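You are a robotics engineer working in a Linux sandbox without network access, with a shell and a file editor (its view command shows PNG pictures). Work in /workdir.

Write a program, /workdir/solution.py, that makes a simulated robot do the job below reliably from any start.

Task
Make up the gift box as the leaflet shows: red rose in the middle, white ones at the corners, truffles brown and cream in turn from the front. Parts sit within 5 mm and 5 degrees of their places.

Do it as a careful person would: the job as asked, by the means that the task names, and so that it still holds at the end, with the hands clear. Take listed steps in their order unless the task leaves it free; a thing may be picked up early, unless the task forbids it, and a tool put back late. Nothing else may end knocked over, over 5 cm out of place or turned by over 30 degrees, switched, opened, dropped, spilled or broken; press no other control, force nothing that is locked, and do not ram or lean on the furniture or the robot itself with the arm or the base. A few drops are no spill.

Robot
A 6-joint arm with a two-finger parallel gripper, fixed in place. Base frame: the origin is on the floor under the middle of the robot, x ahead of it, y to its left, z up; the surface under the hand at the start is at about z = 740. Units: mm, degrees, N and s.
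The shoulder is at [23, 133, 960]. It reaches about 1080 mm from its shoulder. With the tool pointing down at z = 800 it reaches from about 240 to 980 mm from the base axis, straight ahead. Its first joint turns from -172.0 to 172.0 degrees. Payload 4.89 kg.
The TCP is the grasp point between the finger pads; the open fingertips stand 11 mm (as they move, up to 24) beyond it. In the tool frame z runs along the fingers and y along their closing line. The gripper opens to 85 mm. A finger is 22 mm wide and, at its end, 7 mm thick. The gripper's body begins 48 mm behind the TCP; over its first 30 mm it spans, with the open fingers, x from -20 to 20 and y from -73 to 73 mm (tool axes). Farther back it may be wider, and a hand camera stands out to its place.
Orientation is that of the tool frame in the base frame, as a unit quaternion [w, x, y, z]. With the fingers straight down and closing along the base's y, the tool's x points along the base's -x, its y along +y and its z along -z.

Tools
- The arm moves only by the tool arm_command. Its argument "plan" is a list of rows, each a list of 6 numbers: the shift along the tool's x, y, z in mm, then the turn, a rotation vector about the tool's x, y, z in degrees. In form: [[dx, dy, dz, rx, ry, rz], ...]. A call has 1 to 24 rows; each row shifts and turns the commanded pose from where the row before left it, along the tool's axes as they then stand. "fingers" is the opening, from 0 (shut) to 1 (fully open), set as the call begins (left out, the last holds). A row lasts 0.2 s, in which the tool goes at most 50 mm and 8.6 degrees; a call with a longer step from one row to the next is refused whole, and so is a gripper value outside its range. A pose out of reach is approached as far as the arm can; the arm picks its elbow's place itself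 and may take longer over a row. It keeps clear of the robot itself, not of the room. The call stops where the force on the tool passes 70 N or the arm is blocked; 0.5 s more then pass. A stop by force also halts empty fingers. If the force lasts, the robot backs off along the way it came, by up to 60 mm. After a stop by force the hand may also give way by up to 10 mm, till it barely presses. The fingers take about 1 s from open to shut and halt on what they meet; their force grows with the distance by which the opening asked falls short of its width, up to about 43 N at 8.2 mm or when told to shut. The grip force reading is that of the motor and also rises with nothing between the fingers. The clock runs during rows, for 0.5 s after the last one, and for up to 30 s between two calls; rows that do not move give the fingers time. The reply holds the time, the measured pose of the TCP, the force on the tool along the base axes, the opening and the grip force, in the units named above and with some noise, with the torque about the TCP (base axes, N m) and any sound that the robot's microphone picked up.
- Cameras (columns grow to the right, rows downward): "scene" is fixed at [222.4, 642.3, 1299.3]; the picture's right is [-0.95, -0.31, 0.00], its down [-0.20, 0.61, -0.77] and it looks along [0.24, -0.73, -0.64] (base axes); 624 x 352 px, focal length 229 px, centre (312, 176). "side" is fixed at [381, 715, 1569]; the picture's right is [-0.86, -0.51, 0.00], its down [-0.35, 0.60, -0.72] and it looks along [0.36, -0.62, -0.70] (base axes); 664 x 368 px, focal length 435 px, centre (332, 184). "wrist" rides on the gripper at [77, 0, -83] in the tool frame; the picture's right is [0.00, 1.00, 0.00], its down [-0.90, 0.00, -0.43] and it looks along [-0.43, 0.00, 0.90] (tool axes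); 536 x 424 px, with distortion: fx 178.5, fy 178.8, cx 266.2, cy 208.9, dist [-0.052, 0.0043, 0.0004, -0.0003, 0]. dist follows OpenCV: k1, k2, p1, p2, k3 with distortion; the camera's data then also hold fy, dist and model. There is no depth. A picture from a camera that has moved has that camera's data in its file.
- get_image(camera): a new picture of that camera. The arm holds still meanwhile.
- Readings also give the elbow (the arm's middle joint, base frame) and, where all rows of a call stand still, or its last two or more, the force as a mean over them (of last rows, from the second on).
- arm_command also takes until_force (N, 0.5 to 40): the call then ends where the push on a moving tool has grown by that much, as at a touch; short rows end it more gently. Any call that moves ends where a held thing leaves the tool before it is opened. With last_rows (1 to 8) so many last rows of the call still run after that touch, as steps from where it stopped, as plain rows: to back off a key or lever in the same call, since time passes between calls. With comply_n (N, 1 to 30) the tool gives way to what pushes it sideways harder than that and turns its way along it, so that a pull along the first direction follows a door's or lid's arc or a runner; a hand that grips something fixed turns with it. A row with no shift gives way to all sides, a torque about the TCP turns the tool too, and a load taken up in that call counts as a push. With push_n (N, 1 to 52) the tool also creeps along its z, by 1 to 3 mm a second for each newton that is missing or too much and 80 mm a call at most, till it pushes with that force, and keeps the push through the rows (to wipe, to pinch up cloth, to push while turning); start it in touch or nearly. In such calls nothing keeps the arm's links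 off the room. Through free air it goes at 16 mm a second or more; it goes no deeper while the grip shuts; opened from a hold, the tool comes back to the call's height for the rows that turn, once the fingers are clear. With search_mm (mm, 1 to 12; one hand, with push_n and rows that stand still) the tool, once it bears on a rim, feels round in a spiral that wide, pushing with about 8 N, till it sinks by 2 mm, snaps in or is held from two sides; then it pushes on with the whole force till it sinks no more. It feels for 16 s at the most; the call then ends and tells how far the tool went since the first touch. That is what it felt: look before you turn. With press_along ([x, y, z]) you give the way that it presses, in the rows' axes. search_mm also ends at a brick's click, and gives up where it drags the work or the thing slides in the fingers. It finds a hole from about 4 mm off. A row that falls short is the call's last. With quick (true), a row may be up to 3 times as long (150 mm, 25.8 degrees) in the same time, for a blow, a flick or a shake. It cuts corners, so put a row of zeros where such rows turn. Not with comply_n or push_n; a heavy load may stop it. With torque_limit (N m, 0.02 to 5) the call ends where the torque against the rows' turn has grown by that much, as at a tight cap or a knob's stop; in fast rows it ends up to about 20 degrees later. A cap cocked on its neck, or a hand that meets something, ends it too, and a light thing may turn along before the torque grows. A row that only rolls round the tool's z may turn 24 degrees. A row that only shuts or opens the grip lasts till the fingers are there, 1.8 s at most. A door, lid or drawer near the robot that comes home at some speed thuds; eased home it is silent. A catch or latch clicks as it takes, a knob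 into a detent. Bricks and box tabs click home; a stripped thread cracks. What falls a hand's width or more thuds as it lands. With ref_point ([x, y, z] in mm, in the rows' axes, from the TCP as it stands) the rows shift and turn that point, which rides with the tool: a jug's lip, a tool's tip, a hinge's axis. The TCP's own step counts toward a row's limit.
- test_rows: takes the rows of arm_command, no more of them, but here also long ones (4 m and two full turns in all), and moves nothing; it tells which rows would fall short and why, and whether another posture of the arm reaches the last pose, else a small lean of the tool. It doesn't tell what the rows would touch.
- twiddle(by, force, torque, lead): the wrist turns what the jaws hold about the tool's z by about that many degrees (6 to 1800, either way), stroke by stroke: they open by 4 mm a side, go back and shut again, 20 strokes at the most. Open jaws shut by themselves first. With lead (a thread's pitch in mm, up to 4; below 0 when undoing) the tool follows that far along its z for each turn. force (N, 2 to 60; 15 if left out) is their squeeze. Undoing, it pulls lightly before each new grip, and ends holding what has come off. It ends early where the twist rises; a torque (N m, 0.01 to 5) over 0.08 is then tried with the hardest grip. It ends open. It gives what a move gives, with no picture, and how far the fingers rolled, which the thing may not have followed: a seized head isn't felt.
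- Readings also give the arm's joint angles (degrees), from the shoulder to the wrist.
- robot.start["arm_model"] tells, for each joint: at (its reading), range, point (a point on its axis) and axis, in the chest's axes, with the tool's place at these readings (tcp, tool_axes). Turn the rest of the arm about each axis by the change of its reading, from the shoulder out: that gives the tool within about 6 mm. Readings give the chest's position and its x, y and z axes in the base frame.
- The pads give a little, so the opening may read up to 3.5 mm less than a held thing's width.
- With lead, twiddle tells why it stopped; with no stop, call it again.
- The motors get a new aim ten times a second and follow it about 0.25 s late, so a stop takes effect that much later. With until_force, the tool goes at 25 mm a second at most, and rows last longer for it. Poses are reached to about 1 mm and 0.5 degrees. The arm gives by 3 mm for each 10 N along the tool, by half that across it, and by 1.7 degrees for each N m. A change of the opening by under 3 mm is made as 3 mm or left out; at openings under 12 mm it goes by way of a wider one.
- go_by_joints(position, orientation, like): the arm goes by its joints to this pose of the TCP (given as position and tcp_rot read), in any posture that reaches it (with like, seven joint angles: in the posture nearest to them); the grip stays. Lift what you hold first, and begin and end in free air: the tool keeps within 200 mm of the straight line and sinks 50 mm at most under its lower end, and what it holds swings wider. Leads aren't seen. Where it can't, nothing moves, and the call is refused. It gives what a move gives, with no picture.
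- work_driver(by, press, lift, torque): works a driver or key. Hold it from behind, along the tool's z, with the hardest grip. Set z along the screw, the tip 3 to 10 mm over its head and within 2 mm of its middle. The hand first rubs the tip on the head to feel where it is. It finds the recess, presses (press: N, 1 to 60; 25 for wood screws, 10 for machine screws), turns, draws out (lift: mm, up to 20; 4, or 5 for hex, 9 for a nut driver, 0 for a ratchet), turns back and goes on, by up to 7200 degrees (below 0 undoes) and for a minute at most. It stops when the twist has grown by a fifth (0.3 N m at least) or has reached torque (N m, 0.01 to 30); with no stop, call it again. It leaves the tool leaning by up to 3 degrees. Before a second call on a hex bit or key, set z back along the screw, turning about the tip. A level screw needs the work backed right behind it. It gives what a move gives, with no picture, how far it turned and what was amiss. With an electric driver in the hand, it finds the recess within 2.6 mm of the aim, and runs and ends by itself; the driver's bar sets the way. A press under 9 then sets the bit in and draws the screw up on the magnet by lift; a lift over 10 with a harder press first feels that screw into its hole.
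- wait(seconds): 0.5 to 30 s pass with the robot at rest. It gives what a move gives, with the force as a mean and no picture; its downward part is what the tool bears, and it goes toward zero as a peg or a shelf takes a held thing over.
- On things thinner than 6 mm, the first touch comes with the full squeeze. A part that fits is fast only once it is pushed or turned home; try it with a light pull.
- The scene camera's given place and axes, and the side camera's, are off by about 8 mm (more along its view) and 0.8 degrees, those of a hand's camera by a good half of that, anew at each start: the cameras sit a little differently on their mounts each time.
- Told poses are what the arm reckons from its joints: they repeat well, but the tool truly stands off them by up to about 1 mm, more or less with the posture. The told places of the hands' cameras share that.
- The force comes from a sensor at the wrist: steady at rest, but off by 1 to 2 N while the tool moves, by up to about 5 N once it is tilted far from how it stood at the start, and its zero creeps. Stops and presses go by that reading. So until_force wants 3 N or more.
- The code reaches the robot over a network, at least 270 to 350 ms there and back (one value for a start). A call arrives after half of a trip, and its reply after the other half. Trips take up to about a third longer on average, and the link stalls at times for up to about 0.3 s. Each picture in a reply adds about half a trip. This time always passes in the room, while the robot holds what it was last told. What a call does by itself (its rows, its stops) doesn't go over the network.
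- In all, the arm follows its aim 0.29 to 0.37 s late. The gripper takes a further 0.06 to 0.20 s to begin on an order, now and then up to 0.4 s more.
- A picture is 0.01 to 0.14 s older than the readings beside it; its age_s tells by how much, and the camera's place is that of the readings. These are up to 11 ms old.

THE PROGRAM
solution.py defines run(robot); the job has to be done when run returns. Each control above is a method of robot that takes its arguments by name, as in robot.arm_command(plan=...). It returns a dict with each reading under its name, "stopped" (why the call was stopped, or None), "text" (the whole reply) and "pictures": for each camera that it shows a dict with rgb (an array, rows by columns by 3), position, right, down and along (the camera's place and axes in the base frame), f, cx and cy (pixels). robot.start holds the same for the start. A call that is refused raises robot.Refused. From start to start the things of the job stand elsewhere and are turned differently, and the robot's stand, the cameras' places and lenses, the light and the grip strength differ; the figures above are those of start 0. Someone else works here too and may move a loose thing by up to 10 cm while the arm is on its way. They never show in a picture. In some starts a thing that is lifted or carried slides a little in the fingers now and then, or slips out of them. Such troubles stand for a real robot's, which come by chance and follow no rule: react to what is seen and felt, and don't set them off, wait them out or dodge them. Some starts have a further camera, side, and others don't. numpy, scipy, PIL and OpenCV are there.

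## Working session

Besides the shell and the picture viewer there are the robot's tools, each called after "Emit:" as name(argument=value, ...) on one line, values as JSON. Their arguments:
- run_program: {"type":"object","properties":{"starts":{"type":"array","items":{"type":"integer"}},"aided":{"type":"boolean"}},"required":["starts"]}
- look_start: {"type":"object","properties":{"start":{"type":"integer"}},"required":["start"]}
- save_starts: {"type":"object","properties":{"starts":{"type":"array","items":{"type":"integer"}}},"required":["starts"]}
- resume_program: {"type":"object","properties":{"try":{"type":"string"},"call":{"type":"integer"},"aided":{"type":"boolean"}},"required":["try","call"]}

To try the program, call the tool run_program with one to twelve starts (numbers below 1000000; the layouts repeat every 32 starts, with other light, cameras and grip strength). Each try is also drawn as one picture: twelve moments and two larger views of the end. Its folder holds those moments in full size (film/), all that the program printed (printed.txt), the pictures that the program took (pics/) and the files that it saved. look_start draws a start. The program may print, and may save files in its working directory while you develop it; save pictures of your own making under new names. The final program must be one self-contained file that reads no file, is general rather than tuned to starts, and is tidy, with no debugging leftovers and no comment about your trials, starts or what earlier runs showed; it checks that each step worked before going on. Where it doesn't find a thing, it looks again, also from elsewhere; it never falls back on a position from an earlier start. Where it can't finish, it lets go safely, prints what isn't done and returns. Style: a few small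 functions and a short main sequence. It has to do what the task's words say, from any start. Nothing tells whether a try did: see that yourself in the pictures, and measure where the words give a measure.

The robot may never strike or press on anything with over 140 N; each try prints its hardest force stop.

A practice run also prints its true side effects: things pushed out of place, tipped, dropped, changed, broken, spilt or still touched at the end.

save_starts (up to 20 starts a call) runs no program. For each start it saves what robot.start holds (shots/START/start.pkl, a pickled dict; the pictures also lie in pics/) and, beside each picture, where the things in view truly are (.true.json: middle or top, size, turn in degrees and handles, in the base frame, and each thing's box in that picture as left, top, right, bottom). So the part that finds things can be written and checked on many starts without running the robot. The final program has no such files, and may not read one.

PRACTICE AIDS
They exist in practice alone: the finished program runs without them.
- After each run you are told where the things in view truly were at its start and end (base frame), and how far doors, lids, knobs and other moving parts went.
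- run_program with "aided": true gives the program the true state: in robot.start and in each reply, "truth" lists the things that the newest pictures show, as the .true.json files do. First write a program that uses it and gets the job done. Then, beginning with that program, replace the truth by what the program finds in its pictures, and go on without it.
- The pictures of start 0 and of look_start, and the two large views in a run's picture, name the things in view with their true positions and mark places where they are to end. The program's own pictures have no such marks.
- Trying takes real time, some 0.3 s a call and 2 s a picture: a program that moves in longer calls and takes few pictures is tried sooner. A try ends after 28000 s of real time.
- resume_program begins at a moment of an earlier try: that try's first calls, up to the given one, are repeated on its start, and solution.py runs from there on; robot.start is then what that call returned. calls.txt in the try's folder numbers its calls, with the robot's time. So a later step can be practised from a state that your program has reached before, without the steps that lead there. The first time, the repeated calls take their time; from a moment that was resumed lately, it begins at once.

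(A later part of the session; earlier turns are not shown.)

View /workdir/tmp/a.png

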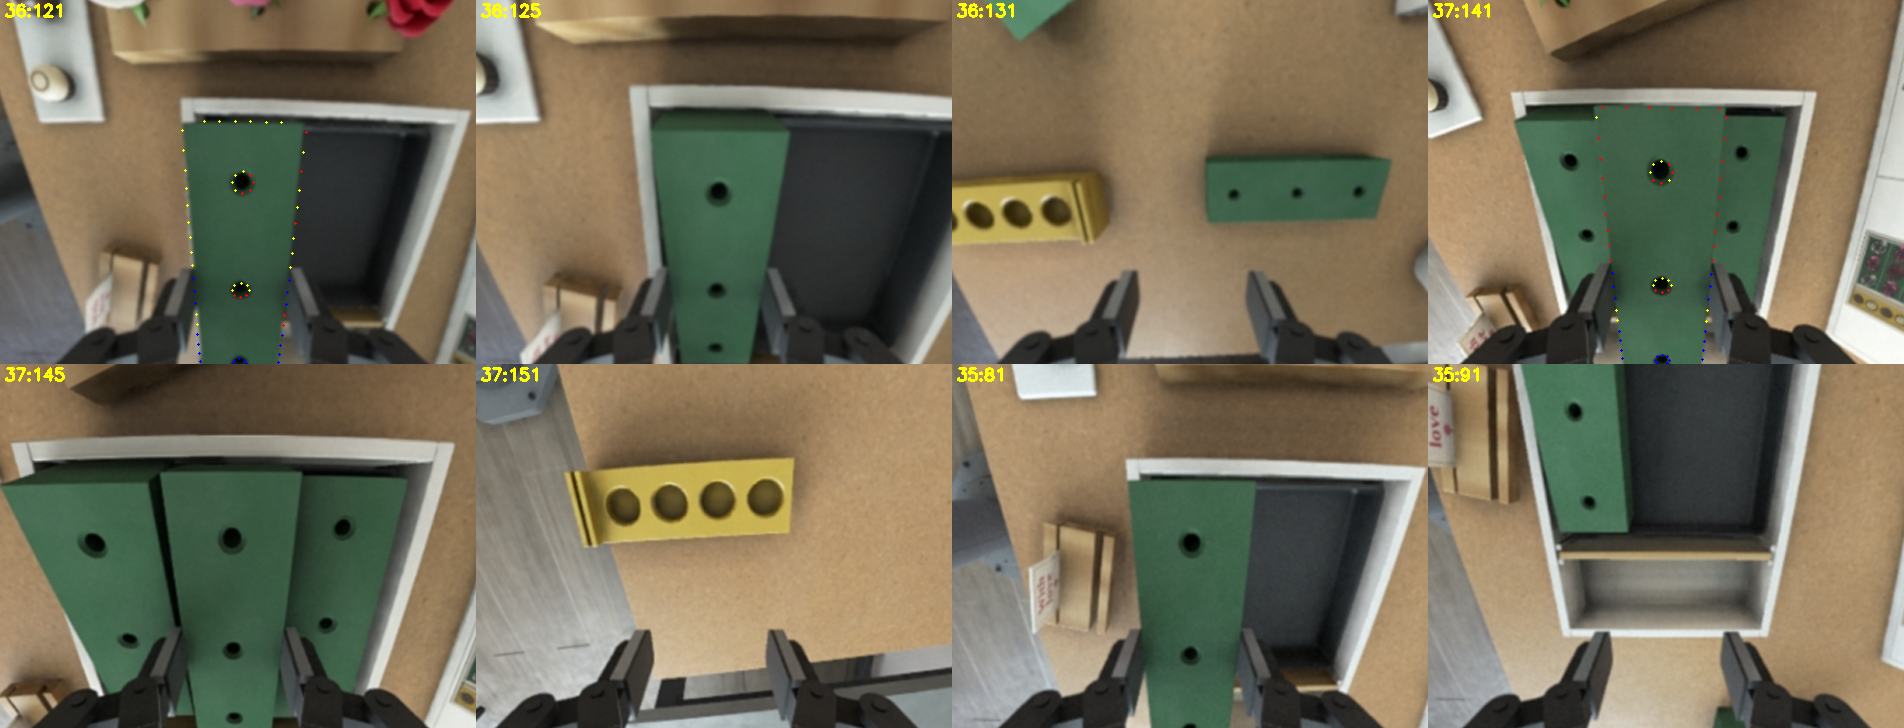

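```bash
cd /workdir && cat build.sh && wc -l src/*.py dev/*.py && cat src/p1_geometry.py src/p2_vision.py
```

```text
#!/bin/bash
cd /workdir; cat src/p[0-9]_*.py > solution.py; [ "$1" = final ] || cat dev/debug.py >> solution.py; python3 -c "import solution" && wc -l solution.py; rm -rf __pycache__ log.txt
   70 src/p1_geometry.py
  279 src/p2_vision.py
  159 src/p3_arm.py
   89 src/p4_parts.py
  334 src/p5_job.py
   38 dev/base.py
   47 dev/base2.py
   53 dev/cal1.py
   84 dev/debug.py
    6 dev/ds.py
    8 dev/ed.py
   54 dev/geo.py
    6 dev/h.py
   14 dev/inhand.py
   30 dev/lib.py
   15 dev/mont.py
   12 dev/show.py
   14 dev/v.py
 1312 total
from dataclasses import dataclass, replace

import cv2
import numpy as np
from scipy import ndimage
from scipy.spatial.transform import Rotation

# ---------------------------------------------------------------- geometry (mm, degrees)

X, Y, UP = np.eye(3)
TABLE = 740
inv = np.linalg.inv
norm = np.linalg.norm


def rot(vector):
    return Rotation.from_rotvec(vector, degrees=True).as_matrix()


def rotvec(matrix):
    return Rotation.from_matrix(matrix).as_rotvec(degrees=True)


def unit(angle):
    return np.array([np.cos(np.radians(angle)), np.sin(np.radians(angle)), 0])


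def heading(vector):
    return np.degrees(np.arctan2(vector[1], vector[0]))


def wrap(angle, period=360):
    return (angle + period / 2) % period - period / 2


def frame(position=(0, 0, 0), axes=np.eye(3)):
    pose = np.eye(4)
    pose[:3, :3], pose[:3, 3] = axes, position
    return pose


def flat(x=0, y=0, z=0, yaw=0):
    return frame((x, y, z), rot(UP * yaw))


def nudge(six):
    return frame(six[:3], rot(six[3:]))


def shifted(pose, vector):
    return frame(at(pose) + vector, pose[:3, :3])


def at(pose):
    return pose[:3, 3]


def yaw_of(pose):
    return heading(pose[:3, 0])


def carry(pose, points):
    return np.asarray(points, float) @ pose[:3, :3].T + at(pose)


def apart(a, b):
    """Distance of two points, seen from above."""
    return norm(np.subtract(a[:2], b[:2]))


# ---------------------------------------------------------------- vision

# Ranges of mean log brightness, log(red / green) and log(green / blue).
COLOURS = {
    'white': ((4.75, -.11, -.10), (9, .11, .19)),
    'pale': ((4.5, -.11, -.10), (9, .16, .32)),
    'black': ((0, -.22, -.18), (4.65, .10, .16)),
    'green': ((3.2, -.80, .10), (5.0, -.25, .60)),
    'gold': ((3.8, -.02, .56), (9, .32, 1.5)),
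    'wood': ((4.5, .00, .17), (9, .27, .62)),
    'brown': ((2.8, .10, .00), (4.85, .80, .55)),
    'pink': ((4.2, .20, -.60), (9, .95, .02)),
    'red': ((3.0, .95, -.80), (9, 3.0, .50)),
}

# How far a fit may readily shift and turn a thing, along and about its own axes.
LYING = np.array([4, 4, 0, 0, 0, 4.])
FREE = np.array([4, 4, 6, 0, 0, 4.])
KNOWN = np.array([.7, .7, 0, 0, 0, .4])


def tones(rgb):
    log = np.log(np.maximum(rgb, 0) + 4)
    return np.stack([log.mean(-1), log[..., 0] - log[..., 1], log[..., 1] - log[..., 2]], -1)


def coloured(rgb, name):
    low, high = COLOURS[name]
    tone = tones(rgb)
    return ((tone > low) & (tone < high)).all(-1)


def blur(image, sigma):
    return cv2.GaussianBlur(np.float32(image), (0, 0), sigma)


def fingertip(gap):
    """How far the fingertips stand beyond the TCP."""
    return np.interp(gap, [0, 25, 40, 55, 70, 85], [24.3, 24.1, 22.8, 20.2, 16.6, 11.1])


def solve(errors, weights, guess, scale):
    """Least squares that discounts errors over scale and keeps unknowns that nothing fixes near zero."""
    error, eye = errors(guess), np.eye(len(guess))
    slope = np.array([errors(guess + 1e-3 * axis) - error for axis in eye]).T / 1e-3
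    step = np.zeros(len(guess))
    for _ in range(8):
        weighted = slope.T * weights / (1 + ((error + slope @ step) / scale) ** 2)
        step = -np.linalg.solve(weighted @ slope + eye, weighted @ error + guess)
    return guess + step


class View:
    """One picture of the wrist camera, with the hand's pose and opening."""

    def __init__(self, picture, tool, gap, mount):
        self.rgb = blur(picture['rgb'], .6)
        self.covered = np.zeros(self.rgb.shape[:2], np.uint8)
        axes = rot(rotvec(np.array([picture[k] for k in ('right', 'down', 'along')]).T))
        self.told = frame(picture['position'], axes)
        self.pose, self.tool, self.gap = self.told @ mount, tool, gap
        self.focal = np.array([picture['f'], picture['fy']])
        self.middle = np.array([picture['cx'], picture['cy']])
        self.dist = picture['dist']

    def project(self, points):
        local = carry(inv(self.pose), points)
        xy = np.clip(local[..., :2] / np.maximum(local[..., 2:], 1), -3, 3)
        k1, k2, p1, p2, k3 = self.dist
        r2 = (xy ** 2).sum(-1, keepdims=True)
        scale = 1 + r2 * (k1 + r2 * (k2 + r2 * k3)) + 2 * (p1 * xy[..., 1:] + p2 * xy[..., :1])
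        return (xy * scale + r2 * [p2, p1]) * self.focal + self.middle

    def pixels(self, uv):
        rows = uv.reshape(len(uv), -1, 2).astype(np.float32)
        rgb = cv2.remap(self.rgb, rows, None, cv2.INTER_CUBIC, borderMode=cv2.BORDER_REPLICATE)
        return rgb.reshape(*uv.shape[:-1], 3)

    def cover(self, points):
        """Marks what lies behind a body with these corners as unseen."""
        hull = cv2.convexHull(self.project(points).astype(np.int32))
        cv2.polylines(cv2.fillConvexPoly(self.covered, hull, 1), [hull], True, 1, 5)

    def sees(self, points):
        """Which points lie in the picture, neither covered nor behind the gripper."""
        uv = self.project(points)
        within = np.clip(uv, 3, np.array(self.covered.shape[::-1]) - 4)
        clear = (uv == within).all(-1) & (self.covered[within[..., 1].astype(int), within[..., 0].astype(int)] == 0)
        eye = at(inv(self.tool) @ self.pose)
        ray = carry(inv(self.tool), points) - eye
        share = (12 - eye[0]) / np.minimum(ray[..., 0], -1e-3)
        y, z = eye[1] + share * ray[..., 1], eye[2] + share * ray[..., 2]
        between = (abs(y) * 1.3 < self.gap / 2 - 1) & (z > -25)
        return clear & ((z > fingertip(self.gap) + 3) | between | (share > 1))

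    def top_view(self, plane, radius, grain):
        """The picture laid onto a square of a plane: colours, which are seen, and their places in the plane."""
        steps = np.arange(-round(radius / grain), round(radius / grain) + 1) * grain
        places = np.dstack(np.meshgrid(steps, steps, 0))
        points = carry(plane, places)
        return self.pixels(self.project(points)), self.sees(points), places


class Trace:
    """The picture's edges next to those of a shape. A wall that faces the camera ends at its foot."""

    def __init__(self, view, shape, pose, window):
        facing = ((at(inv(pose) @ view.pose) - shape.points) * shape.normals).sum(1) > 0
        self.view, self.points = view, shape.points - np.outer(shape.walls * facing, UP)
        self.seen = view.sees(carry(pose, self.points))
        uv = view.project(carry(pose, self.points))
        along = view.project(carry(pose, self.points + .5 * np.cross(UP, shape.normals))) - uv
        along /= norm(along, axis=1, keepdims=True) + 1e-9
        outward = view.project(carry(pose, self.points + .5 * shape.normals)) - uv
        self.across = along[:, ::-1] * [1, -1]
        self.across *= np.sign((outward * self.across).sum(1, keepdims=True))
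        steps = np.arange(-window - 1, window + 1.01, .25)
        line = uv[:, None] + steps[:, None] * self.across[:, None]
        profile = sum(view.pixels(line + k * along[:, None]) for k in (-.8, 0, .8)) @ shape.channel / 3
        fall, steps = profile[:, :-6] - profile[:, 6:], steps[3:-3]
        best = (fall * (1 - .3 * (steps / window) ** 2))[:, 1:-1].argmax(1) + 1
        a, b, c = (fall[np.arange(len(fall)), best + k] for k in (-1, 0, 1))
        offset = steps[best] + .25 * np.clip((c - a) / np.maximum(4 * b - 2 * a - 2 * c, 1e-6), -2, 2)
        self.uv = uv + offset[:, None] * self.across
        self.strength = np.clip(b / 5 - .4, 0, 1) * self.seen

    def misfit(self, pose):
        return ((self.view.project(carry(pose, self.points)) - self.uv) * self.across).sum(1)


@dataclass(eq=False)
class Shape:
    """A thing's edges, with its origin under its middle. `channel` is higher on it than beside it."""
    edges: list
    top: float
    channel: tuple
    colour: str
    period: int = 180       # the turn after which it looks the same
    inset: float = 4        # how far inside the edges its colour is checked, unless `spots` are given
    spots: list = None
    grain: float = 3        # mm to a cell of the search
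    twins: tuple = ()       # poses that look almost the same

    def __post_init__(self):
        edges = np.array(self.edges)
        self.points, self.normals, self.walls = edges[:, :3], edges[:, 3:6], edges[:, 6]
        self.weights = edges[:, 7] / edges[:, 7].sum()
        self.patches = np.array(self.spots or self.points - self.inset * self.normals)[:, :3]
        self.radius = norm(self.points[:, :2], axis=1).max()

    def corners(self, pose):
        """Points whose hull holds the thing."""
        return carry(pose, [*self.points, *(self.points - np.outer(self.walls, UP)), np.zeros(3)])

    def tinted(self, view, pose):
        """The share of its patches in sight that have its colour."""
        patches = carry(pose, self.patches)
        right = coloured(view.pixels(view.project(patches)), self.colour)[view.sees(patches)]
        return right.sum() / max(len(right), 1)

    def fit(self, view, pose, slack=LYING, windows=(4, 2.5, 1.5), least=.45):
        """Lays the edges on the picture. Gives the pose and its support: the share of edges that bear it out."""
        free, change = np.diag(slack)[slack > 0], np.zeros((slack > 0).sum())
        for window in windows:
            trace = Trace(view, self, pose @ nudge(change @ free), window)
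            change = solve(lambda q: trace.misfit(pose @ nudge(q @ free)), trace.strength, change, window / 3)
        pose = pose @ nudge(change @ free)
        agrees = trace.strength * (abs(trace.misfit(pose)) < 1)
        by_side = self.weights @ agrees / max(self.weights @ trace.seen, least)
        by_length = agrees.sum() / max(trace.seen.sum(), .67 * least * len(agrees))
        return pose, min(by_side, by_length) * min(1, 1.5 * self.tinted(view, pose))

    def search(self, view, base, radius, spread=None, slack=LYING, count=4):
        """Fitted poses and their support, the best first, around a pose and turned from it by up to spread."""
        grain, half = self.grain, int(self.radius / self.grain) + 2
        rgb, seen, places = view.top_view(base @ flat(z=self.top), radius + half * grain, grain)
        slope = -np.dstack(np.gradient(blur(rgb @ self.channel, .7))[::-1])
        slope *= (seen / (norm(slope, axis=2) + 2))[..., None]
        tint = np.float32(coloured(rgb, self.colour) & seen)
        weights = np.sqrt(self.weights)[:, None] / np.sqrt(self.weights).sum()

        def match(image, points, values):
            kernel = np.zeros((2 * half + 1, 2 * half + 1, values.shape[1]), np.float32)
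            np.add.at(kernel, tuple((points / grain + half).round().astype(int).T[::-1]), values)
            return cv2.matchTemplate(image, kernel, cv2.TM_CCORR)

        spread = self.period / 2 if spread is None else min(spread, self.period / 2)
        steps = int(spread * self.radius / grain / 90 + .5)
        yaws = np.arange(-steps, steps + 1) * spread / max(steps, 1)
        scores = np.array([match(slope, self.points @ turn, self.normals @ turn * weights)
                           * match(tint, self.patches @ turn, np.array([[1 / len(self.patches)]]))
                           for turn in (rot(UP * yaw)[:2].T for yaw in yaws)])
        best, found = scores.max(0), []
        rows, columns = np.nonzero((best == ndimage.maximum_filter(best, 5)) & (best > .04))
        for i in np.argsort(-best[rows, columns])[:count]:
            yaw = yaws[scores[:, rows[i], columns[i]].argmax()]
            pose, support = self.fit(view, base @ flat(*places[rows[i] + half, columns[i] + half], yaw), slack)
            found += [(pose, support)] + [self.fit(view, pose @ twin, slack) for twin in self.twins]
        return sorted(found, key=lambda f: -f[1])


class Head(Shape):
    """A rose, found as a blob of its colour. Its x runs along the head's longer side."""

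    def fit(self, view, pose, *_, **__):
        return pose, self.tinted(view, pose)

    def search(self, view, base, radius, *_, **__):
        rgb, seen, places = view.top_view(base @ flat(z=self.top), radius + 36, self.grain)
        mask = ndimage.binary_closing(coloured(rgb, self.colour), iterations=2)
        mask = ndimage.binary_opening(ndimage.binary_fill_holes(mask), iterations=2) & seen
        density = blur(mask, 11 / self.grain) - blur(mask, 24 / self.grain)
        found = []
        for spot in places[(density == ndimage.maximum_filter(density, 15)) & (density > .2)]:
            for _ in range(4):
                distance = norm(places - spot, axis=2)
                head = places[mask & (distance < 30)]
                spot = head.mean(0)
            spread, axes = np.linalg.eigh(np.cov(head[:, :2].T))
            short, long = 4 * np.sqrt(spread)
            around = (mask | ~seen)[(distance > 31) & (distance < 35)].mean()
            if 29 < short < 50 and 38 < long < 62 and norm(spot) < radius:
                found.append((base @ flat(*spot, heading(axes[:, 1])), 1 - 2 * around))
        return sorted(found, key=lambda f: -f[1])


def edge(middle, normal, length, wall=0):
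    """Probes along a straight edge: point, outward normal, height of the wall below, weight."""
    count = max(int(length / 7), 3)
    return [[*(middle + t * np.cross(UP, normal)), *normal, wall, 1 / count]
            for t in np.linspace(-length / 2, length / 2, count)]


def rectangle(width, depth, z, wall=0, way=1, corner=3, sides=(X, -X, Y, -Y)):
    """The edges of a block's top, or with way -1 of an opening."""
    size = np.array([width, depth, 0])
    return [probe for n in sides for probe in
            edge(n * size / 2 + UP * z, n * way, max(size.sum() - abs(n) @ size - 2 * corner, .5), wall)]


def circle(diameter, z, way=1, centre=(0, 0), count=12, wall=0):
    normals = [unit(360 * i / count) for i in range(count)]
    return [[*(n * diameter / 2 + [*centre, z]), *n * way, wall, .7 / count] for n in normals]


def stem_end(view, plane):
    """Where a held rose's stem, a thin yellow-green line, ends in a plane of the hand; or None."""
    rgb, _, places = view.top_view(plane, 30, .5)
    yellow = tones(rgb)[..., 2]
    ridge = np.minimum((yellow - ndimage.grey_opening(yellow, size=(17, 1))) * (yellow > .3), .25) - .09
    xs, ys = places[0, :, 0], places[:, 0, 1]
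    lines = np.array([y + slope * xs for y in np.arange(-14, 14.1, .5) for slope in np.arange(-.4, .41, .05)])
    sums = np.cumsum(ridge[np.searchsorted(ys, lines - .25), range(len(xs))] * (xs > -20), axis=1)
    line, end = np.unravel_index(sums.argmax(), sums.shape)
    return carry(plane, [xs[end - 3], lines[line, end - 3], 0]) if sums.max() > .7 else None


def calibrate(views, shape, poses):
    """The camera's offset on its mount and a thing's pose, from views of it and its rough pose in each."""
    start, guess = flat(*at(poses[0])[:2], TABLE, yaw_of(poses[0])), np.zeros(10)

    def unpack(q):
        mount = nudge(q[:6] * [8, 8, 8, .8, .8, .8])
        for view in views:
            view.pose = view.told @ mount
        return mount, start @ flat(10 * q[6], 10 * q[7], 0, 2 * q[8]), q[9]

    def errors(q):
        _, pose, bloom = unpack(q)
        return np.concatenate([t.misfit(pose) + bloom for t in traces])

    for scale in (8, 2, .7, .4):
        traces = [Trace(view, shape, pose, 3) for view, pose in zip(views, poses)]
        guess = solve(errors, np.concatenate([t.strength for t in traces]), guess, scale)
        mount, pose, _ = unpack(guess)
        poses = [pose] * len(views)
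    return mount, pose
```

```bash
cd /workdir && cat src/p3_arm.py src/p4_parts.py
```

```text
# ---------------------------------------------------------------- the arm

AXIS = np.array([60., 0, 960])      # the first joint, at the shoulder's height
CAMERA = np.array([77., 0, -82])    # in the tool frame
CRUISE = TABLE + 225                # the TCP's height at which a load clears everything


class Trouble(Exception):
    """A step didn't go as it should."""


class Slip(Trouble):
    """The held part has left the fingers."""


def hand(position, yaw, lean=(0, 0, 0)):
    """A pose of the TCP with the fingers down, closing across yaw, and the camera behind them."""
    return frame(position, rot(lean) @ rot(UP * yaw) @ np.diag([-1., 1, -1]))


def posture(pose):
    """The first joint's angle at a pose, and the span from the shoulder to the forearm's end."""
    wrist = at(pose) - 242 * pose[:3, 2] - AXIS
    bearing = heading(wrist) - np.degrees(np.arcsin(134 / max(norm(wrist[:2]), 134)))
    side = unit(bearing + 90)
    link = np.cross(side, pose[:3, 2])
    return bearing, norm(wrist - 134 * side + 100 * link / norm(link))


def reachable(pose):
    """Within the arm's length, and short of the mast behind it."""
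    bearing, span = posture(pose)
    return abs(bearing) < 110 and span < 808


def hard_way(pose):
    """The heading in which a pose lies out of reach: outward, or round towards the mast."""
    bearing = posture(pose)[0]
    return heading(at(pose) - AXIS) + 90 * np.sign(bearing) * (abs(bearing) >= 110)


def leaned(pose):
    """The pose with the least lean that the arm needs to get there."""
    axis = -unit(hard_way(pose) + 90)
    poses = (frame(at(pose), rot(angle * axis) @ pose[:3, :3]) for angle in range(45))
    return next((p for p in poses if reachable(p)), pose)


def coordinates(pose):
    """Position, yaw and lean, with the yaw counted so that the last joint stays in its range."""
    axis = np.cross(-UP, pose[:3, 2])
    lean = np.degrees(axis / np.sinc(np.arccos(np.clip(-pose[2, 2], -1, 1)) / np.pi))
    bearing = posture(pose)[0]
    return np.r_[at(pose), bearing + wrap(heading(-rot(-lean) @ pose[:3, 0]) - bearing), lean]


def twist(pose):
    """About the last joint's angle at a pose."""
    return posture(pose)[0] - coordinates(pose)[3]


def clearance(pose, gap, points):
    """The least distance from the hand to things that stand up to these points."""
    x, y, z = carry(inv(pose), points).T
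    up = fingertip(gap) - z
    half_width = np.minimum(gap / 2 + np.interp(up, [6, 8, 38, 60], [7, 12.5, 12.5, 40]), 75)
    half_depth = np.interp(-z, [30, 48, 78, 80], [11, 20, 20, 40])
    to_fingers = np.maximum.reduce([abs(x) - half_depth, abs(y) - half_width, -up])
    to_camera = np.maximum(np.hypot(x - CAMERA[0], y) - 32, z - CAMERA[2] - 22)
    return np.minimum(to_fingers, to_camera).min()


class Arm:
    def __init__(self, robot):
        self.robot, self.mount = robot, np.eye(4)
        self.offsets = []       # of the TCP's place, as the camera's data give it, from its readings
        self.read(robot.start)

    def read(self, reply):
        self.reading = frame(reply['position'], Rotation.from_quat(np.roll(reply['tcp_rot'], -1)).as_matrix())
        self.pose = shifted(self.reading, np.mean(self.offsets or [0], axis=0))
        self.gap, self.stopped = reply['finger_gap'], reply.get('stopped')
        if 'left the tool' in (self.stopped or ''):
            raise Slip('the part slipped out of the fingers')
        return reply

    def move(self, *goals, step=42, **options):
        """Goes straight through the goals. Tells whether nothing stopped it."""
        marks, path = [coordinates(p) for p in (self.pose, *goals)], [self.pose]
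        for a, b in zip(marks, marks[1:]):
            turn = abs(b[3] - a[3]) + norm(b[4:] - a[4:])
            count = int(np.ceil(max(norm(b[:3] - a[:3]) / step, turn / 8)))
            path += [hand(q[:3], q[3], q[4:]) for q in np.linspace(a, b, count + 1)[1:]]
        rows = [np.r_[at(d), rotvec(d[:3, :3])].tolist() for d in (inv(a) @ b for a, b in zip(path, path[1:]))]
        return not any(self.read(self.robot.arm_command(plan=rows[i:i + 24], **options))['stopped']
                       for i in range(0, len(rows), 24))

    def go(self, *goals, **options):
        """A move through free air, which has to arrive."""
        if not self.move(*goals, **options) or norm(at(self.pose) - at(goals[-1])) > 12:
            raise Trouble('the arm fell short of its goal')

    def travel(self, goal):
        """Up to a safe height, across and down to the goal. Long ways keep to the nearer end's radius."""
        distance = apart(at(self.pose), at(goal))
        if distance < 25 and abs(twist(goal) - twist(self.pose)) < 25:
            return self.go(goal)
        way = [shifted(p, UP * max(CRUISE - p[2, 3], 0)) for p in (self.pose, goal)]
        near, far = sorted(way, key=lambda p: norm(at(p)[:2]))
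        excess = norm(at(far)[:2]) - norm(at(near)[:2])
        if excess > 60 and distance > excess + 60:
            way.insert(1, shifted(far, -excess * unit(heading(at(far)))))
        self.go(*map(leaned, way), goal)

    def settle(self, goal):
        """Takes up what a move has left over."""
        for _ in range(3):
            error = inv(self.pose) @ goal
            if norm(at(error)[:2]) < .5 and norm(at(error)) < 1.5 and norm(rotvec(error[:3, :3])) < .3:
                return
            self.go(goal, step=10)

    def lower(self, goal, step=5, force=4):
        """Goes slowly until it touches something. Gives the height that is left."""
        self.move(goal, step=step, until_force=force)
        return self.pose[2, 3] - goal[2, 3]

    def enter(self, goal, depth, step=2.5):
        """Lines up over an opening that deep and goes in until it touches. Gives the height that is left."""
        entry = shifted(goal, UP * (depth + 5))
        if self.lower(entry) < 2:
            self.settle(entry)
            self.lower(goal, step)
        return self.pose[2, 3] - goal[2, 3]

    def rise(self, height, step=42):
        self.go(leaned(shifted(self.pose, UP * height)), step=step)

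    def grip(self, gap):
        self.read(self.robot.arm_command(plan=[[0.] * 6], fingers=gap / 85))

    def look(self):
        picture = self.robot.get_image(camera='wrist')['pictures']['wrist']
        self.offsets.append(picture['position'] - carry(self.reading, CAMERA))
        self.pose = shifted(self.reading, self.offsets[-1])
        return View(picture, self.pose, self.gap, self.mount)

    def look_at(self, point, height, yaw=None, off=5, lean=0):
        """A picture from over a point, or from as near as the arm gets. The point lies off degrees ahead."""
        if yaw is None:
            yaw = heading(point) + np.clip(wrap(coordinates(self.pose)[3] - heading(point)), -160, 140)
        axes = hand(point, yaw, lean * unit(yaw))[:3, :3]
        pose = frame(point - axes @ (height * rot(-off * Y)[:, 2] + CAMERA), axes)
        while not reachable(pose):
            pose = shifted(pose, -5 * unit(hard_way(pose)))
        self.travel(pose)
        return self.look()


# ---------------------------------------------------------------- the parts and the leaflet's steps
# The box's x runs to the right and its y to the back, as seen from its label.

WELLS = (-65.6, -26.8, 12.1, 50.9)      # along the insert, from the front
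SLOT = 80.4                             # the card's place along the insert
ROWS = (-56, 0, 56)                     # the roses' grid
FLOOR = 8                               # the box's

BOX = Shape(rectangle(268, 194, 60, wall=60) + rectangle(252, 178, 60, way=-1)[::2], 60, (0, 0, 1), 'white')
PLATE = Shape(rectangle(230, 60, 4), 4, (0, 0, 1), 'white')
BOARD = Shape(rectangle(6, 175, 50), 50, (0, 1, 0), 'wood', inset=3, grain=2)
TRAY = Shape(rectangle(168, 174, 36, wall=36, corner=9), 36, (-1, 0, .8), 'black', twins=(flat(yaw=90),))
RIM = Shape(rectangle(168, 174, 36, corner=9, sides=(-X, Y, -Y)), 36, (-.33, -.33, -.33), 'black')
HOLES = [probe for x in ROWS for probe in circle(9, 43, -1, (x, 0), 8)]
FOAM = Shape(rectangle(159, 54, 44, wall=44) + HOLES, 44, (-.8, 1, -.2), 'green')
GOLD = Shape(edge([28.5, -8, 38], X, 152, 38) + edge([-28.5, -8, 38], -X, 152, 38)
             + edge([0, -87, 38], -Y, 50, 38) + edge([0, 87, 50], Y, 50, 50)
             + edge([0, SLOT - 1.6, 50], Y, 50) + edge([0, SLOT + 1.6, 50], -Y, 50)
             + [p for y in WELLS for p in circle(29, 38, -1, (0, y))],
             38, (0, 1, -1), 'gold', period=360, inset=2.5, twins=(flat(y=WELLS[0] + WELLS[3], yaw=180),))
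PAPER = Shape(rectangle(2, 55, 60), 60, (0, 0, 1), 'pale', inset=1, grain=1)


@dataclass(eq=False)
class Part:
    name: str
    shape: Shape
    foot: float             # its height over the table while it waits
    grips: list             # (x, y, yaw) of the hand on it
    depth: float            # of the fingertips below its top
    width: float            # between the fingers
    opening: float          # to take it
    closing: tuple          # openings to ask for, until it's felt
    release: float          # how far the fingers open to let go
    sink: float             # how far it goes down into the box or the part that takes it
    drop: float = 0         # the last of that way, which it slides by itself: there's no room for the fingers
    boxed: Shape = None     # how it looks in the box, if different
    gripped: Shape = None   # how it looks in the hand, if different again
    beside: tuple = ()      # a shape next to which it waits, and the places there

    def __post_init__(self):
        self.boxed = self.boxed or self.shape
        self.gripped = self.gripped or self.boxed

    def grasp(self, grip):
        """The hand's pose on the part."""
        return hand([*grip[:2], self.shape.top - self.depth + fingertip(self.width)], grip[2])


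def truffle(name, channel, colour, x):
    ring = Shape(circle(14.6, 30) + circle(9.6, 30, -1), 30, channel, colour, 1, spots=circle(4, 30), grain=1)
    return Part(name, ring, 3.5, [(0, 0, 90)], 16.5, 25.6, 38, (0,), 6, 16, beside=(PLATE, (x, 0), (-x, 0)))


def rose(colour):
    spots = circle(10, 92) + circle(22, 92)
    head = Head(circle(50, 92, wall=25), 92, None, colour, spots=spots, grain=1.5)
    return Part(colour + ' rose', head, 5, [(0, 0, 0)], 22, 37, 52, (43, 40, 37, 34, 31), 8, 45)


DIVIDER = Part('divider', BOARD, 6, [(0, 0, 90)], 16, 6, 20, (0,), 8, 52, boxed=replace(BOARD, channel=(1, 0, -1)))
LINER = Part('liner', TRAY, 0, [(82.6, 0, 90)], 8, 2.8, 20, (0,), 11, 52, drop=23, boxed=RIM)
BAR = Part('foam bar', FOAM, 0, [(x, 0, 0) for x in (0, -20, 20)], 9, 47.6, 62, (44,), 10, 48, drop=15,
           boxed=replace(FOAM, edges=rectangle(159, 54, 44) + HOLES),
           gripped=replace(FOAM, edges=rectangle(159, 48, 44, wall=44) + HOLES))
INSERT = Part('insert', GOLD, 0, [(0, -7.35, 180), (0, -7.35, 0)], 10, 16.4, 30, (0,), 11, 52)
CARD = Part('card', PAPER, 6.5, [(0, 0, 90)], 15, 1.6, 18, (0,), 12, 12, beside=(BOARD, (33, 0), (-33, 0)))
BROWN = truffle('brown truffle', (1, 0, -.8), 'brown', 29)
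CREAM = truffle('cream truffle', (0, -.5, -.5), 'pale', 87)
RED, WHITE, PINK = rose('red'), rose('white'), rose('pink')


@dataclass(eq=False)
class Step:
    part: Part
    place: np.ndarray       # on its base
    base: 'Step' = None     # the step whose part takes it; the box if None


def leaflet():
    liner, insert = Step(LINER, flat(-38.3, 0, FLOOR)), Step(INSERT, flat(95, 0, FLOOR))
    bars = {row: Step(BAR, flat(0, 1.005 * row, 4), liner) for row in sorted(ROWS, key=abs, reverse=True)}
    truffles = [Step(part, flat(0, y, 22), insert) for part, y in zip((BROWN, CREAM, BROWN, CREAM), WELLS)]
    card = Step(CARD, flat(0, SLOT, 38, 90), insert)
    roses = [Step(part, flat(x, 0, -1, 45), bars[row]) for off_middle, part in ((0, RED), (2, WHITE), (1, PINK))
             for row in ROWS[::-1] for x in ROWS if np.count_nonzero([x, row]) == off_middle]
    return [Step(DIVIDER, flat(56, 0, FLOOR)), liner, *bars.values(), insert, *truffles, card, *roses]
```

```bash
cd /workdir && cat src/p5_job.py
```

```text
# ---------------------------------------------------------------- finding things

@dataclass(eq=False)
class Sighting:
    shape: Shape
    pose: np.ndarray
    support: float


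class Bench:
    """What the camera has found: the box, the parts in it and the loose ones around it."""

    def __init__(self, arm):
        self.arm, self.box, self.built, self.loose = arm, None, {}, []

    def find_box(self):
        ahead = heading(at(self.arm.pose if self.box is None else self.box))
        for turn in (0, -30, 30, -60, 60, 15, -15, 45, -45):
            spot = flat(*740 * unit(ahead + turn)[:2], TABLE)
            view = self.arm.look_at(at(spot), 430, ahead + turn)
            for pose, support in BOX.search(view, spot, 300, slack=FREE)[:1]:
                if support > (.45 if self.built else .65):
                    facing = heading(at(pose)) - 90
                    self.box = flat(*at(pose)[:2], TABLE, facing + wrap(yaw_of(pose) - facing, 180))
                    return
        raise Trouble('the box is not in sight')

    def calibrate(self):
        """Finds how the camera sits on the hand, from views all round the box."""
        for _ in range(3):
            self.find_box()
            views = []
            for height, yaw, lean, x in ((240, 90, 0, 0), (240, -90, 0, 0), (150, -45, -15, 0), (170, 0, 0, 50),
                                         (170, 0, 0, -50), (150, 45, 15, 0)):
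                middle = carry(self.box, [x, 0, BOX.top])
                views.append(self.arm.look_at(middle, height, yaw_of(self.box) + 90 + yaw, lean=lean))
                found = BOX.search(views[-1], self.box, 25, 5, FREE)[:1] or [(self.box, 0)]
                self.arm.mount, self.box = calibrate(views, BOX, [self.box] * (len(views) - 1) + [found[0][0]])
                if min(BOX.fit(view, self.box, KNOWN)[1] for view in views) < .6:
                    break
            else:
                self.home = self.box
                return
        raise Trouble('the views of the box disagree')

    def on_table(self, pose):
        """Whether a place is neither in the box nor on the leaflet behind it."""
        x, y, _ = abs(carry(inv(self.box), at(pose)))
        across, back, _ = carry(inv(self.home), at(pose))
        return (x > 134 or y > 97) and back < 135 + 1.2 * max(abs(across) - 150, 0)

    def survey(self, parts, radius=800, turn=0):
        """Looks over the whole table for these parts."""
        wanted = {part.shape: part.foot for part in parts if part.shape.grain > 1} | {PLATE: 0}
        self.loose = [s for s in self.loose if s.shape not in wanted]
        for offset in (27, 8, -11, -30):
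            azimuth = heading(at(self.home)) + offset + turn
            spot = radius * unit(azimuth) + UP * TABLE
            view = self.arm.look_at(spot, 390, azimuth - 90, off=0)
            for shape, foot in wanted.items():
                for pose, support in shape.search(view, frame(spot + UP * foot), 380, count=6):
                    if support > .6 and self.on_table(pose):
                        self.note(Sighting(shape, pose, support - apart(at(pose), spot) / 3000))

    def note(self, new):
        same = [s for s in self.loose if s.shape is new.shape and apart(at(s.pose), at(new.pose)) < 35]
        self.loose = [s for s in self.loose if s not in same] + [max([new, *same], key=lambda s: s.support)]

    def sightings(self, shape):
        """The likeliest first, and among sure ones the nearest."""
        return sorted((s for s in self.loose if s.shape is shape),
                      key=lambda s: (-min(s.support, .75), norm(at(s.pose))))

    def look_closely(self, shape, pose, radius=130):
        """The pose of a thing that should be near this one, from straight above it; or None."""
        height = max(TABLE + 250 - pose[2, 3] - shape.top, 150)
        for rise in (0, 110):
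            for _ in range(3):
                view = self.arm.look_at(carry(pose, UP * shape.top), height + rise)
                found = [p for p, support in shape.search(view, pose, radius) if support > .65 and self.on_table(p)]
                if not found:
                    break
                nearest = min(found, key=lambda p: apart(at(p), at(pose)) // 20)
                shift, pose, rise = apart(at(nearest), at(pose)), nearest, 0
                if shift < 12:
                    return pose
        return None

    def confirm(self, sighting):
        pose = self.look_closely(sighting.shape, sighting.pose)
        if pose is None:
            self.loose.remove(sighting)
        else:
            sighting.pose, sighting.support = pose, 1
        return pose is not None

    def locate(self, part, parts):
        """A fresh sighting of a part. Looks over the table again, from elsewhere, where it's missing."""
        for again in ((740, 9), (860, -9), None):
            for sighting in self.sightings(part.shape):
                if self.confirm(sighting):
                    return sighting
            if again:
                self.survey(parts, *again)
        raise Trouble(f'no {part.name} is in sight')

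    def note_beside(self, sighting, parts):
        for part in {part for part in parts if part.beside[:1] == (sighting.shape,)}:
            self.loose = [s for s in self.loose if s.shape is not part.shape]
            for spot in part.beside[1:]:
                pose = sighting.pose @ flat(*spot)
                pose[2, 3] = TABLE + part.foot
                self.loose.append(Sighting(part.shape, pose, 1))

    def obstacles(self, but):
        """Points on the tops of all other things, and on the leaflet."""
        leaflet = [[x, 150 + .5 * z, z] for x in range(-260, 261, 20) for z in range(0, 261, 20)]
        loose = [carry(s.pose, s.shape.points) for s in self.loose if s is not but and s.support > .7]
        return np.vstack([carry(self.home, leaflet), carry(self.box, BOX.points), *loose])

    def see_box(self, view):
        """Updates the box's pose from a view. Tells whether it was there."""
        for step, pose in self.built.items():
            if isinstance(step.part.shape, Head):
                view.cover(step.part.shape.corners(self.box @ pose))
        found = [BOX.fit(view, self.box, least=.2)]
        if found[0][1] < .75:
            found += BOX.search(view, self.box, 130, 45)
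        pose, support = max(found, key=lambda f: f[1])
        if support > .6:
            self.box = pose
        return support > .6

    def see_built(self, view, step, slack=KNOWN):
        for other, pose in self.built.items():
            if other.base is step:
                view.cover(other.part.shape.corners(self.box @ pose))
        pose, support = step.part.boxed.fit(view, self.box @ self.built[step], slack, least=.2)
        if support > .5:
            self.built[step] = inv(self.box) @ pose
        return support > .5

    def place(self, step):
        """Where a step's part belongs, in the base frame."""
        return self.box @ self.built.get(step.base, np.eye(4)) @ step.place


# ---------------------------------------------------------------- the job

class Job:
    def __init__(self, robot):
        self.arm = Arm(robot)
        self.bench = Bench(self.arm)
        self.todo = leaflet()
        self.held = self.origin = None      # the part's pose in the hand, and the hand's pose as it took it

    @property
    def parts(self):
        return [step.part for step in self.todo]

    def plan_grip(self, part, sighting):
        """The hand's best pose on a part: clear of other things, upright and with room for the wrist to turn."""
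        obstacles, plans = self.bench.obstacles(but=sighting), []
        for turn in (0, 180) if part.shape.period < 360 else (0,):
            pose = sighting.pose @ flat(yaw=turn)
            for rank, grip in enumerate(part.grips):
                upright = pose @ part.grasp(grip)
                goal = shifted(leaned(shifted(upright, UP * 45)), -UP * 45)
                lean = norm(coordinates(goal)[4:])
                if reachable(goal) and lean <= (15 if isinstance(part.shape, Head) else 2):
                    room = min(clearance(goal, part.opening, obstacles), 12)
                    cost = rank + lean - room + abs(twist(goal)) / 60 + 50 * (abs(twist(goal)) > 165)
                    plans.append((cost, len(plans), goal, pose))
        return min(plans)[2:] if plans else (None, None)

    def pull(self, part, pose):
        """Draws a part that lies out of reach nearer, with the fingertips of the leaning hand."""
        arm, top = self.arm, carry(pose, UP * part.shape.top)
        away = hard_way(hand(top + UP * 65, 0))
        outline = carry(pose, part.shape.points) - top
        far_edge = (outline @ unit(away))[abs(outline @ unit(away + 90)) < 8].max()

        def tips(reach, lean, height):
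            axes = hand(top, heading(top) + 150, -lean * unit(away + 90))[:3, :3]
            return frame(top + reach * unit(away) + UP * height - fingertip(0) * axes[:, 2], axes)

        for reach in [far_edge + 14] * int(far_edge < 45) + [20, 10, 0, -10, -20]:
            for lean in range(30, 56, 4):
                if reachable(tips(reach, lean, 26)) and reachable(tips(reach, lean, -12)):
                    arm.grip(0)
                    arm.travel(tips(reach - 40, lean, 80))
                    arm.go(tips(reach, lean, 26))
                    height = arm.lower(tips(reach, lean, -12), step=2, force=3) - 13.5
                    arm.go(tips(reach, lean, height), tips(reach - 70, lean, height), step=10)
                    return arm.go(tips(reach - 100, lean, 80))
        raise Trouble(f'the {part.name} lies out of reach')

    def take(self, part):
        arm, bench = self.arm, self.bench
        for _ in range(7):
            sighting = bench.locate(part, self.parts)
            goal, pose = self.plan_grip(part, sighting)
            if goal is not None:
                break
            self.pull(part, sighting.pose)
        else:
            raise Trouble(f'the {part.name} does not come nearer')
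        bench.note_beside(sighting, self.parts)
        on_part = inv(pose) @ goal
        arm.grip(part.opening)
        arm.travel(shifted(goal, UP * 45))
        pose, support = part.shape.fit(arm.look(), pose)
        if support < .55:
            raise Trouble(f'the {part.name} is no longer there')
        if arm.enter(pose @ on_part, part.depth) > 2.5:
            raise Trouble(f'the fingers met something at the {part.name}')
        self.origin = arm.pose
        for gap in part.closing:
            arm.grip(gap)
            if arm.gap > gap + 1.1:
                break
        if arm.gap < gap + .7 or abs(arm.gap - part.width) > 2 + part.width / 6:
            arm.grip(part.opening)
            raise Trouble(f'the grip missed the {part.name}')
        self.held = inv(arm.pose) @ pose
        bench.loose.remove(sighting)
        self.taken = sighting
        arm.rise(45, step=15)

    def see_held(self, view, part):
        """Updates the part's pose in the hand."""
        pose = view.tool @ self.held
        if isinstance(part.shape, Head):
            tip = stem_end(view, frame(at(pose), view.tool[:3, :3]))
            if tip is None:
                raise Trouble(f"the {part.name}'s stem is not in sight")
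            stem = at(view.tool) - tip
            pose = frame(tip, Rotation.align_vectors(stem, pose[:3, 2])[0].as_matrix() @ pose[:3, :3])
        else:
            pose, support = part.gripped.fit(view, pose, np.r_[abs(self.held[:3, :3].T @ [4, .3, 0]), 0, 0, .3], (6, 3, 1.5))
            if support < .4:
                raise Trouble(f'the {part.name} sits askew in the hand')
        self.held = inv(view.tool) @ pose
        view.cover(part.shape.corners(pose))

    def put(self, step):
        arm, bench, part = self.arm, self.bench, step.part
        for shift in ((0, 0), (0, 0), (.8, .8), (-.8, -.8), (.8, -.8), (-.8, .8)):
            hover = bench.place(step) @ inv(self.held)
            height = TABLE + (130 if isinstance(part.shape, Head) else 90)
            arm.travel(shifted(hover, UP * (height - bench.place(step)[2, 3])))
            view = arm.look()
            self.see_held(view, part)
            if not bench.see_box(view):
                arm.rise(110)
                view = arm.look()
                view.cover(part.shape.corners(view.tool @ self.held))
                if not bench.see_box(view):
                    raise Trouble('the box is not where it was')
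                continue
            if step.base and step.base.part is not LINER:
                bench.see_built(view, step.base)
            goal = bench.place(step) @ flat(*shift, part.drop or -2) @ inv(self.held)
            if apart(at(goal), at(arm.pose)) > 25:
                continue
            arm.go(shifted(goal, UP * (arm.pose[2, 3] - goal[2, 3])), step=10)
            left = arm.enter(goal, part.sink - part.drop + 2, min(part.sink / 14, 2.5))
            if left < 2 + min(.4 * part.sink, 8):
                arm.look()
                return self.release(part)
            arm.rise(20, step=10)
        raise Trouble(f'the {part.name} does not go in')

    def release(self, part):
        self.arm.grip(self.arm.gap + part.release)
        self.held = None
        self.arm.rise(40, step=15)

    def inspect(self, step):
        """Checks from above that a part sits in its place."""
        bench = self.bench
        vantage = bench.box @ flat(20, 0, FLOOR) if step.part in (LINER, BAR) else bench.place(step)
        view = self.arm.look_at(carry(vantage, UP * step.part.shape.top), 200)
        if not bench.see_box(view):
            raise Trouble('the box is not where it was')
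        bench.built[step] = inv(bench.box) @ bench.place(step)
        seen = bench.see_built(view, step, LYING)
        if step.base:
            bench.see_built(view, step.base)
        error = inv(bench.place(step)) @ bench.box @ bench.built[step]
        if not seen or norm(at(error)) > 4.5 or abs(yaw_of(error)) > 4.5:
            print(f'the {step.part.name} does not sit in its place')

    def put_back(self, part):
        """Returns a held part to where it was taken, and gets the hand clear."""
        if self.held is not None:
            self.arm.travel(shifted(self.origin, UP * 60))
            self.arm.enter(self.origin, 20)
            self.release(part)
            self.bench.loose.append(self.taken)
        self.arm.rise(max(CRUISE - self.arm.pose[2, 3], 1))

    def install(self, step):
        for _ in range(4):
            try:
                self.take(step.part)
                self.put(step)
                return self.inspect(step)
            except Slip as slip:
                print(slip)
                self.held = None
                self.bench.loose.append(Sighting(step.part.shape, flat(*at(self.arm.pose)[:2], TABLE), 1))
                self.put_back(step.part)
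                self.arm.look_at(at(self.bench.loose[-1].pose), 300)
            except Trouble as trouble:
                print(trouble)
                self.put_back(step.part)
        raise Trouble(f'gave up on the {step.part.name}')


def run(robot):
    job = Job(robot)
    try:
        job.bench.calibrate()
        job.bench.survey(job.parts)
        for plate in job.bench.sightings(PLATE)[:1]:
            job.bench.note_beside(plate, job.parts)
        while job.todo:
            job.install(job.todo[0])
            job.todo.pop(0)
        print('The gift box is made up.')
    except Trouble as trouble:
        print(f'Stopped, because {trouble}. Not done:', ', '.join(part.name for part in job.parts))
    job.arm.rise(100)
```

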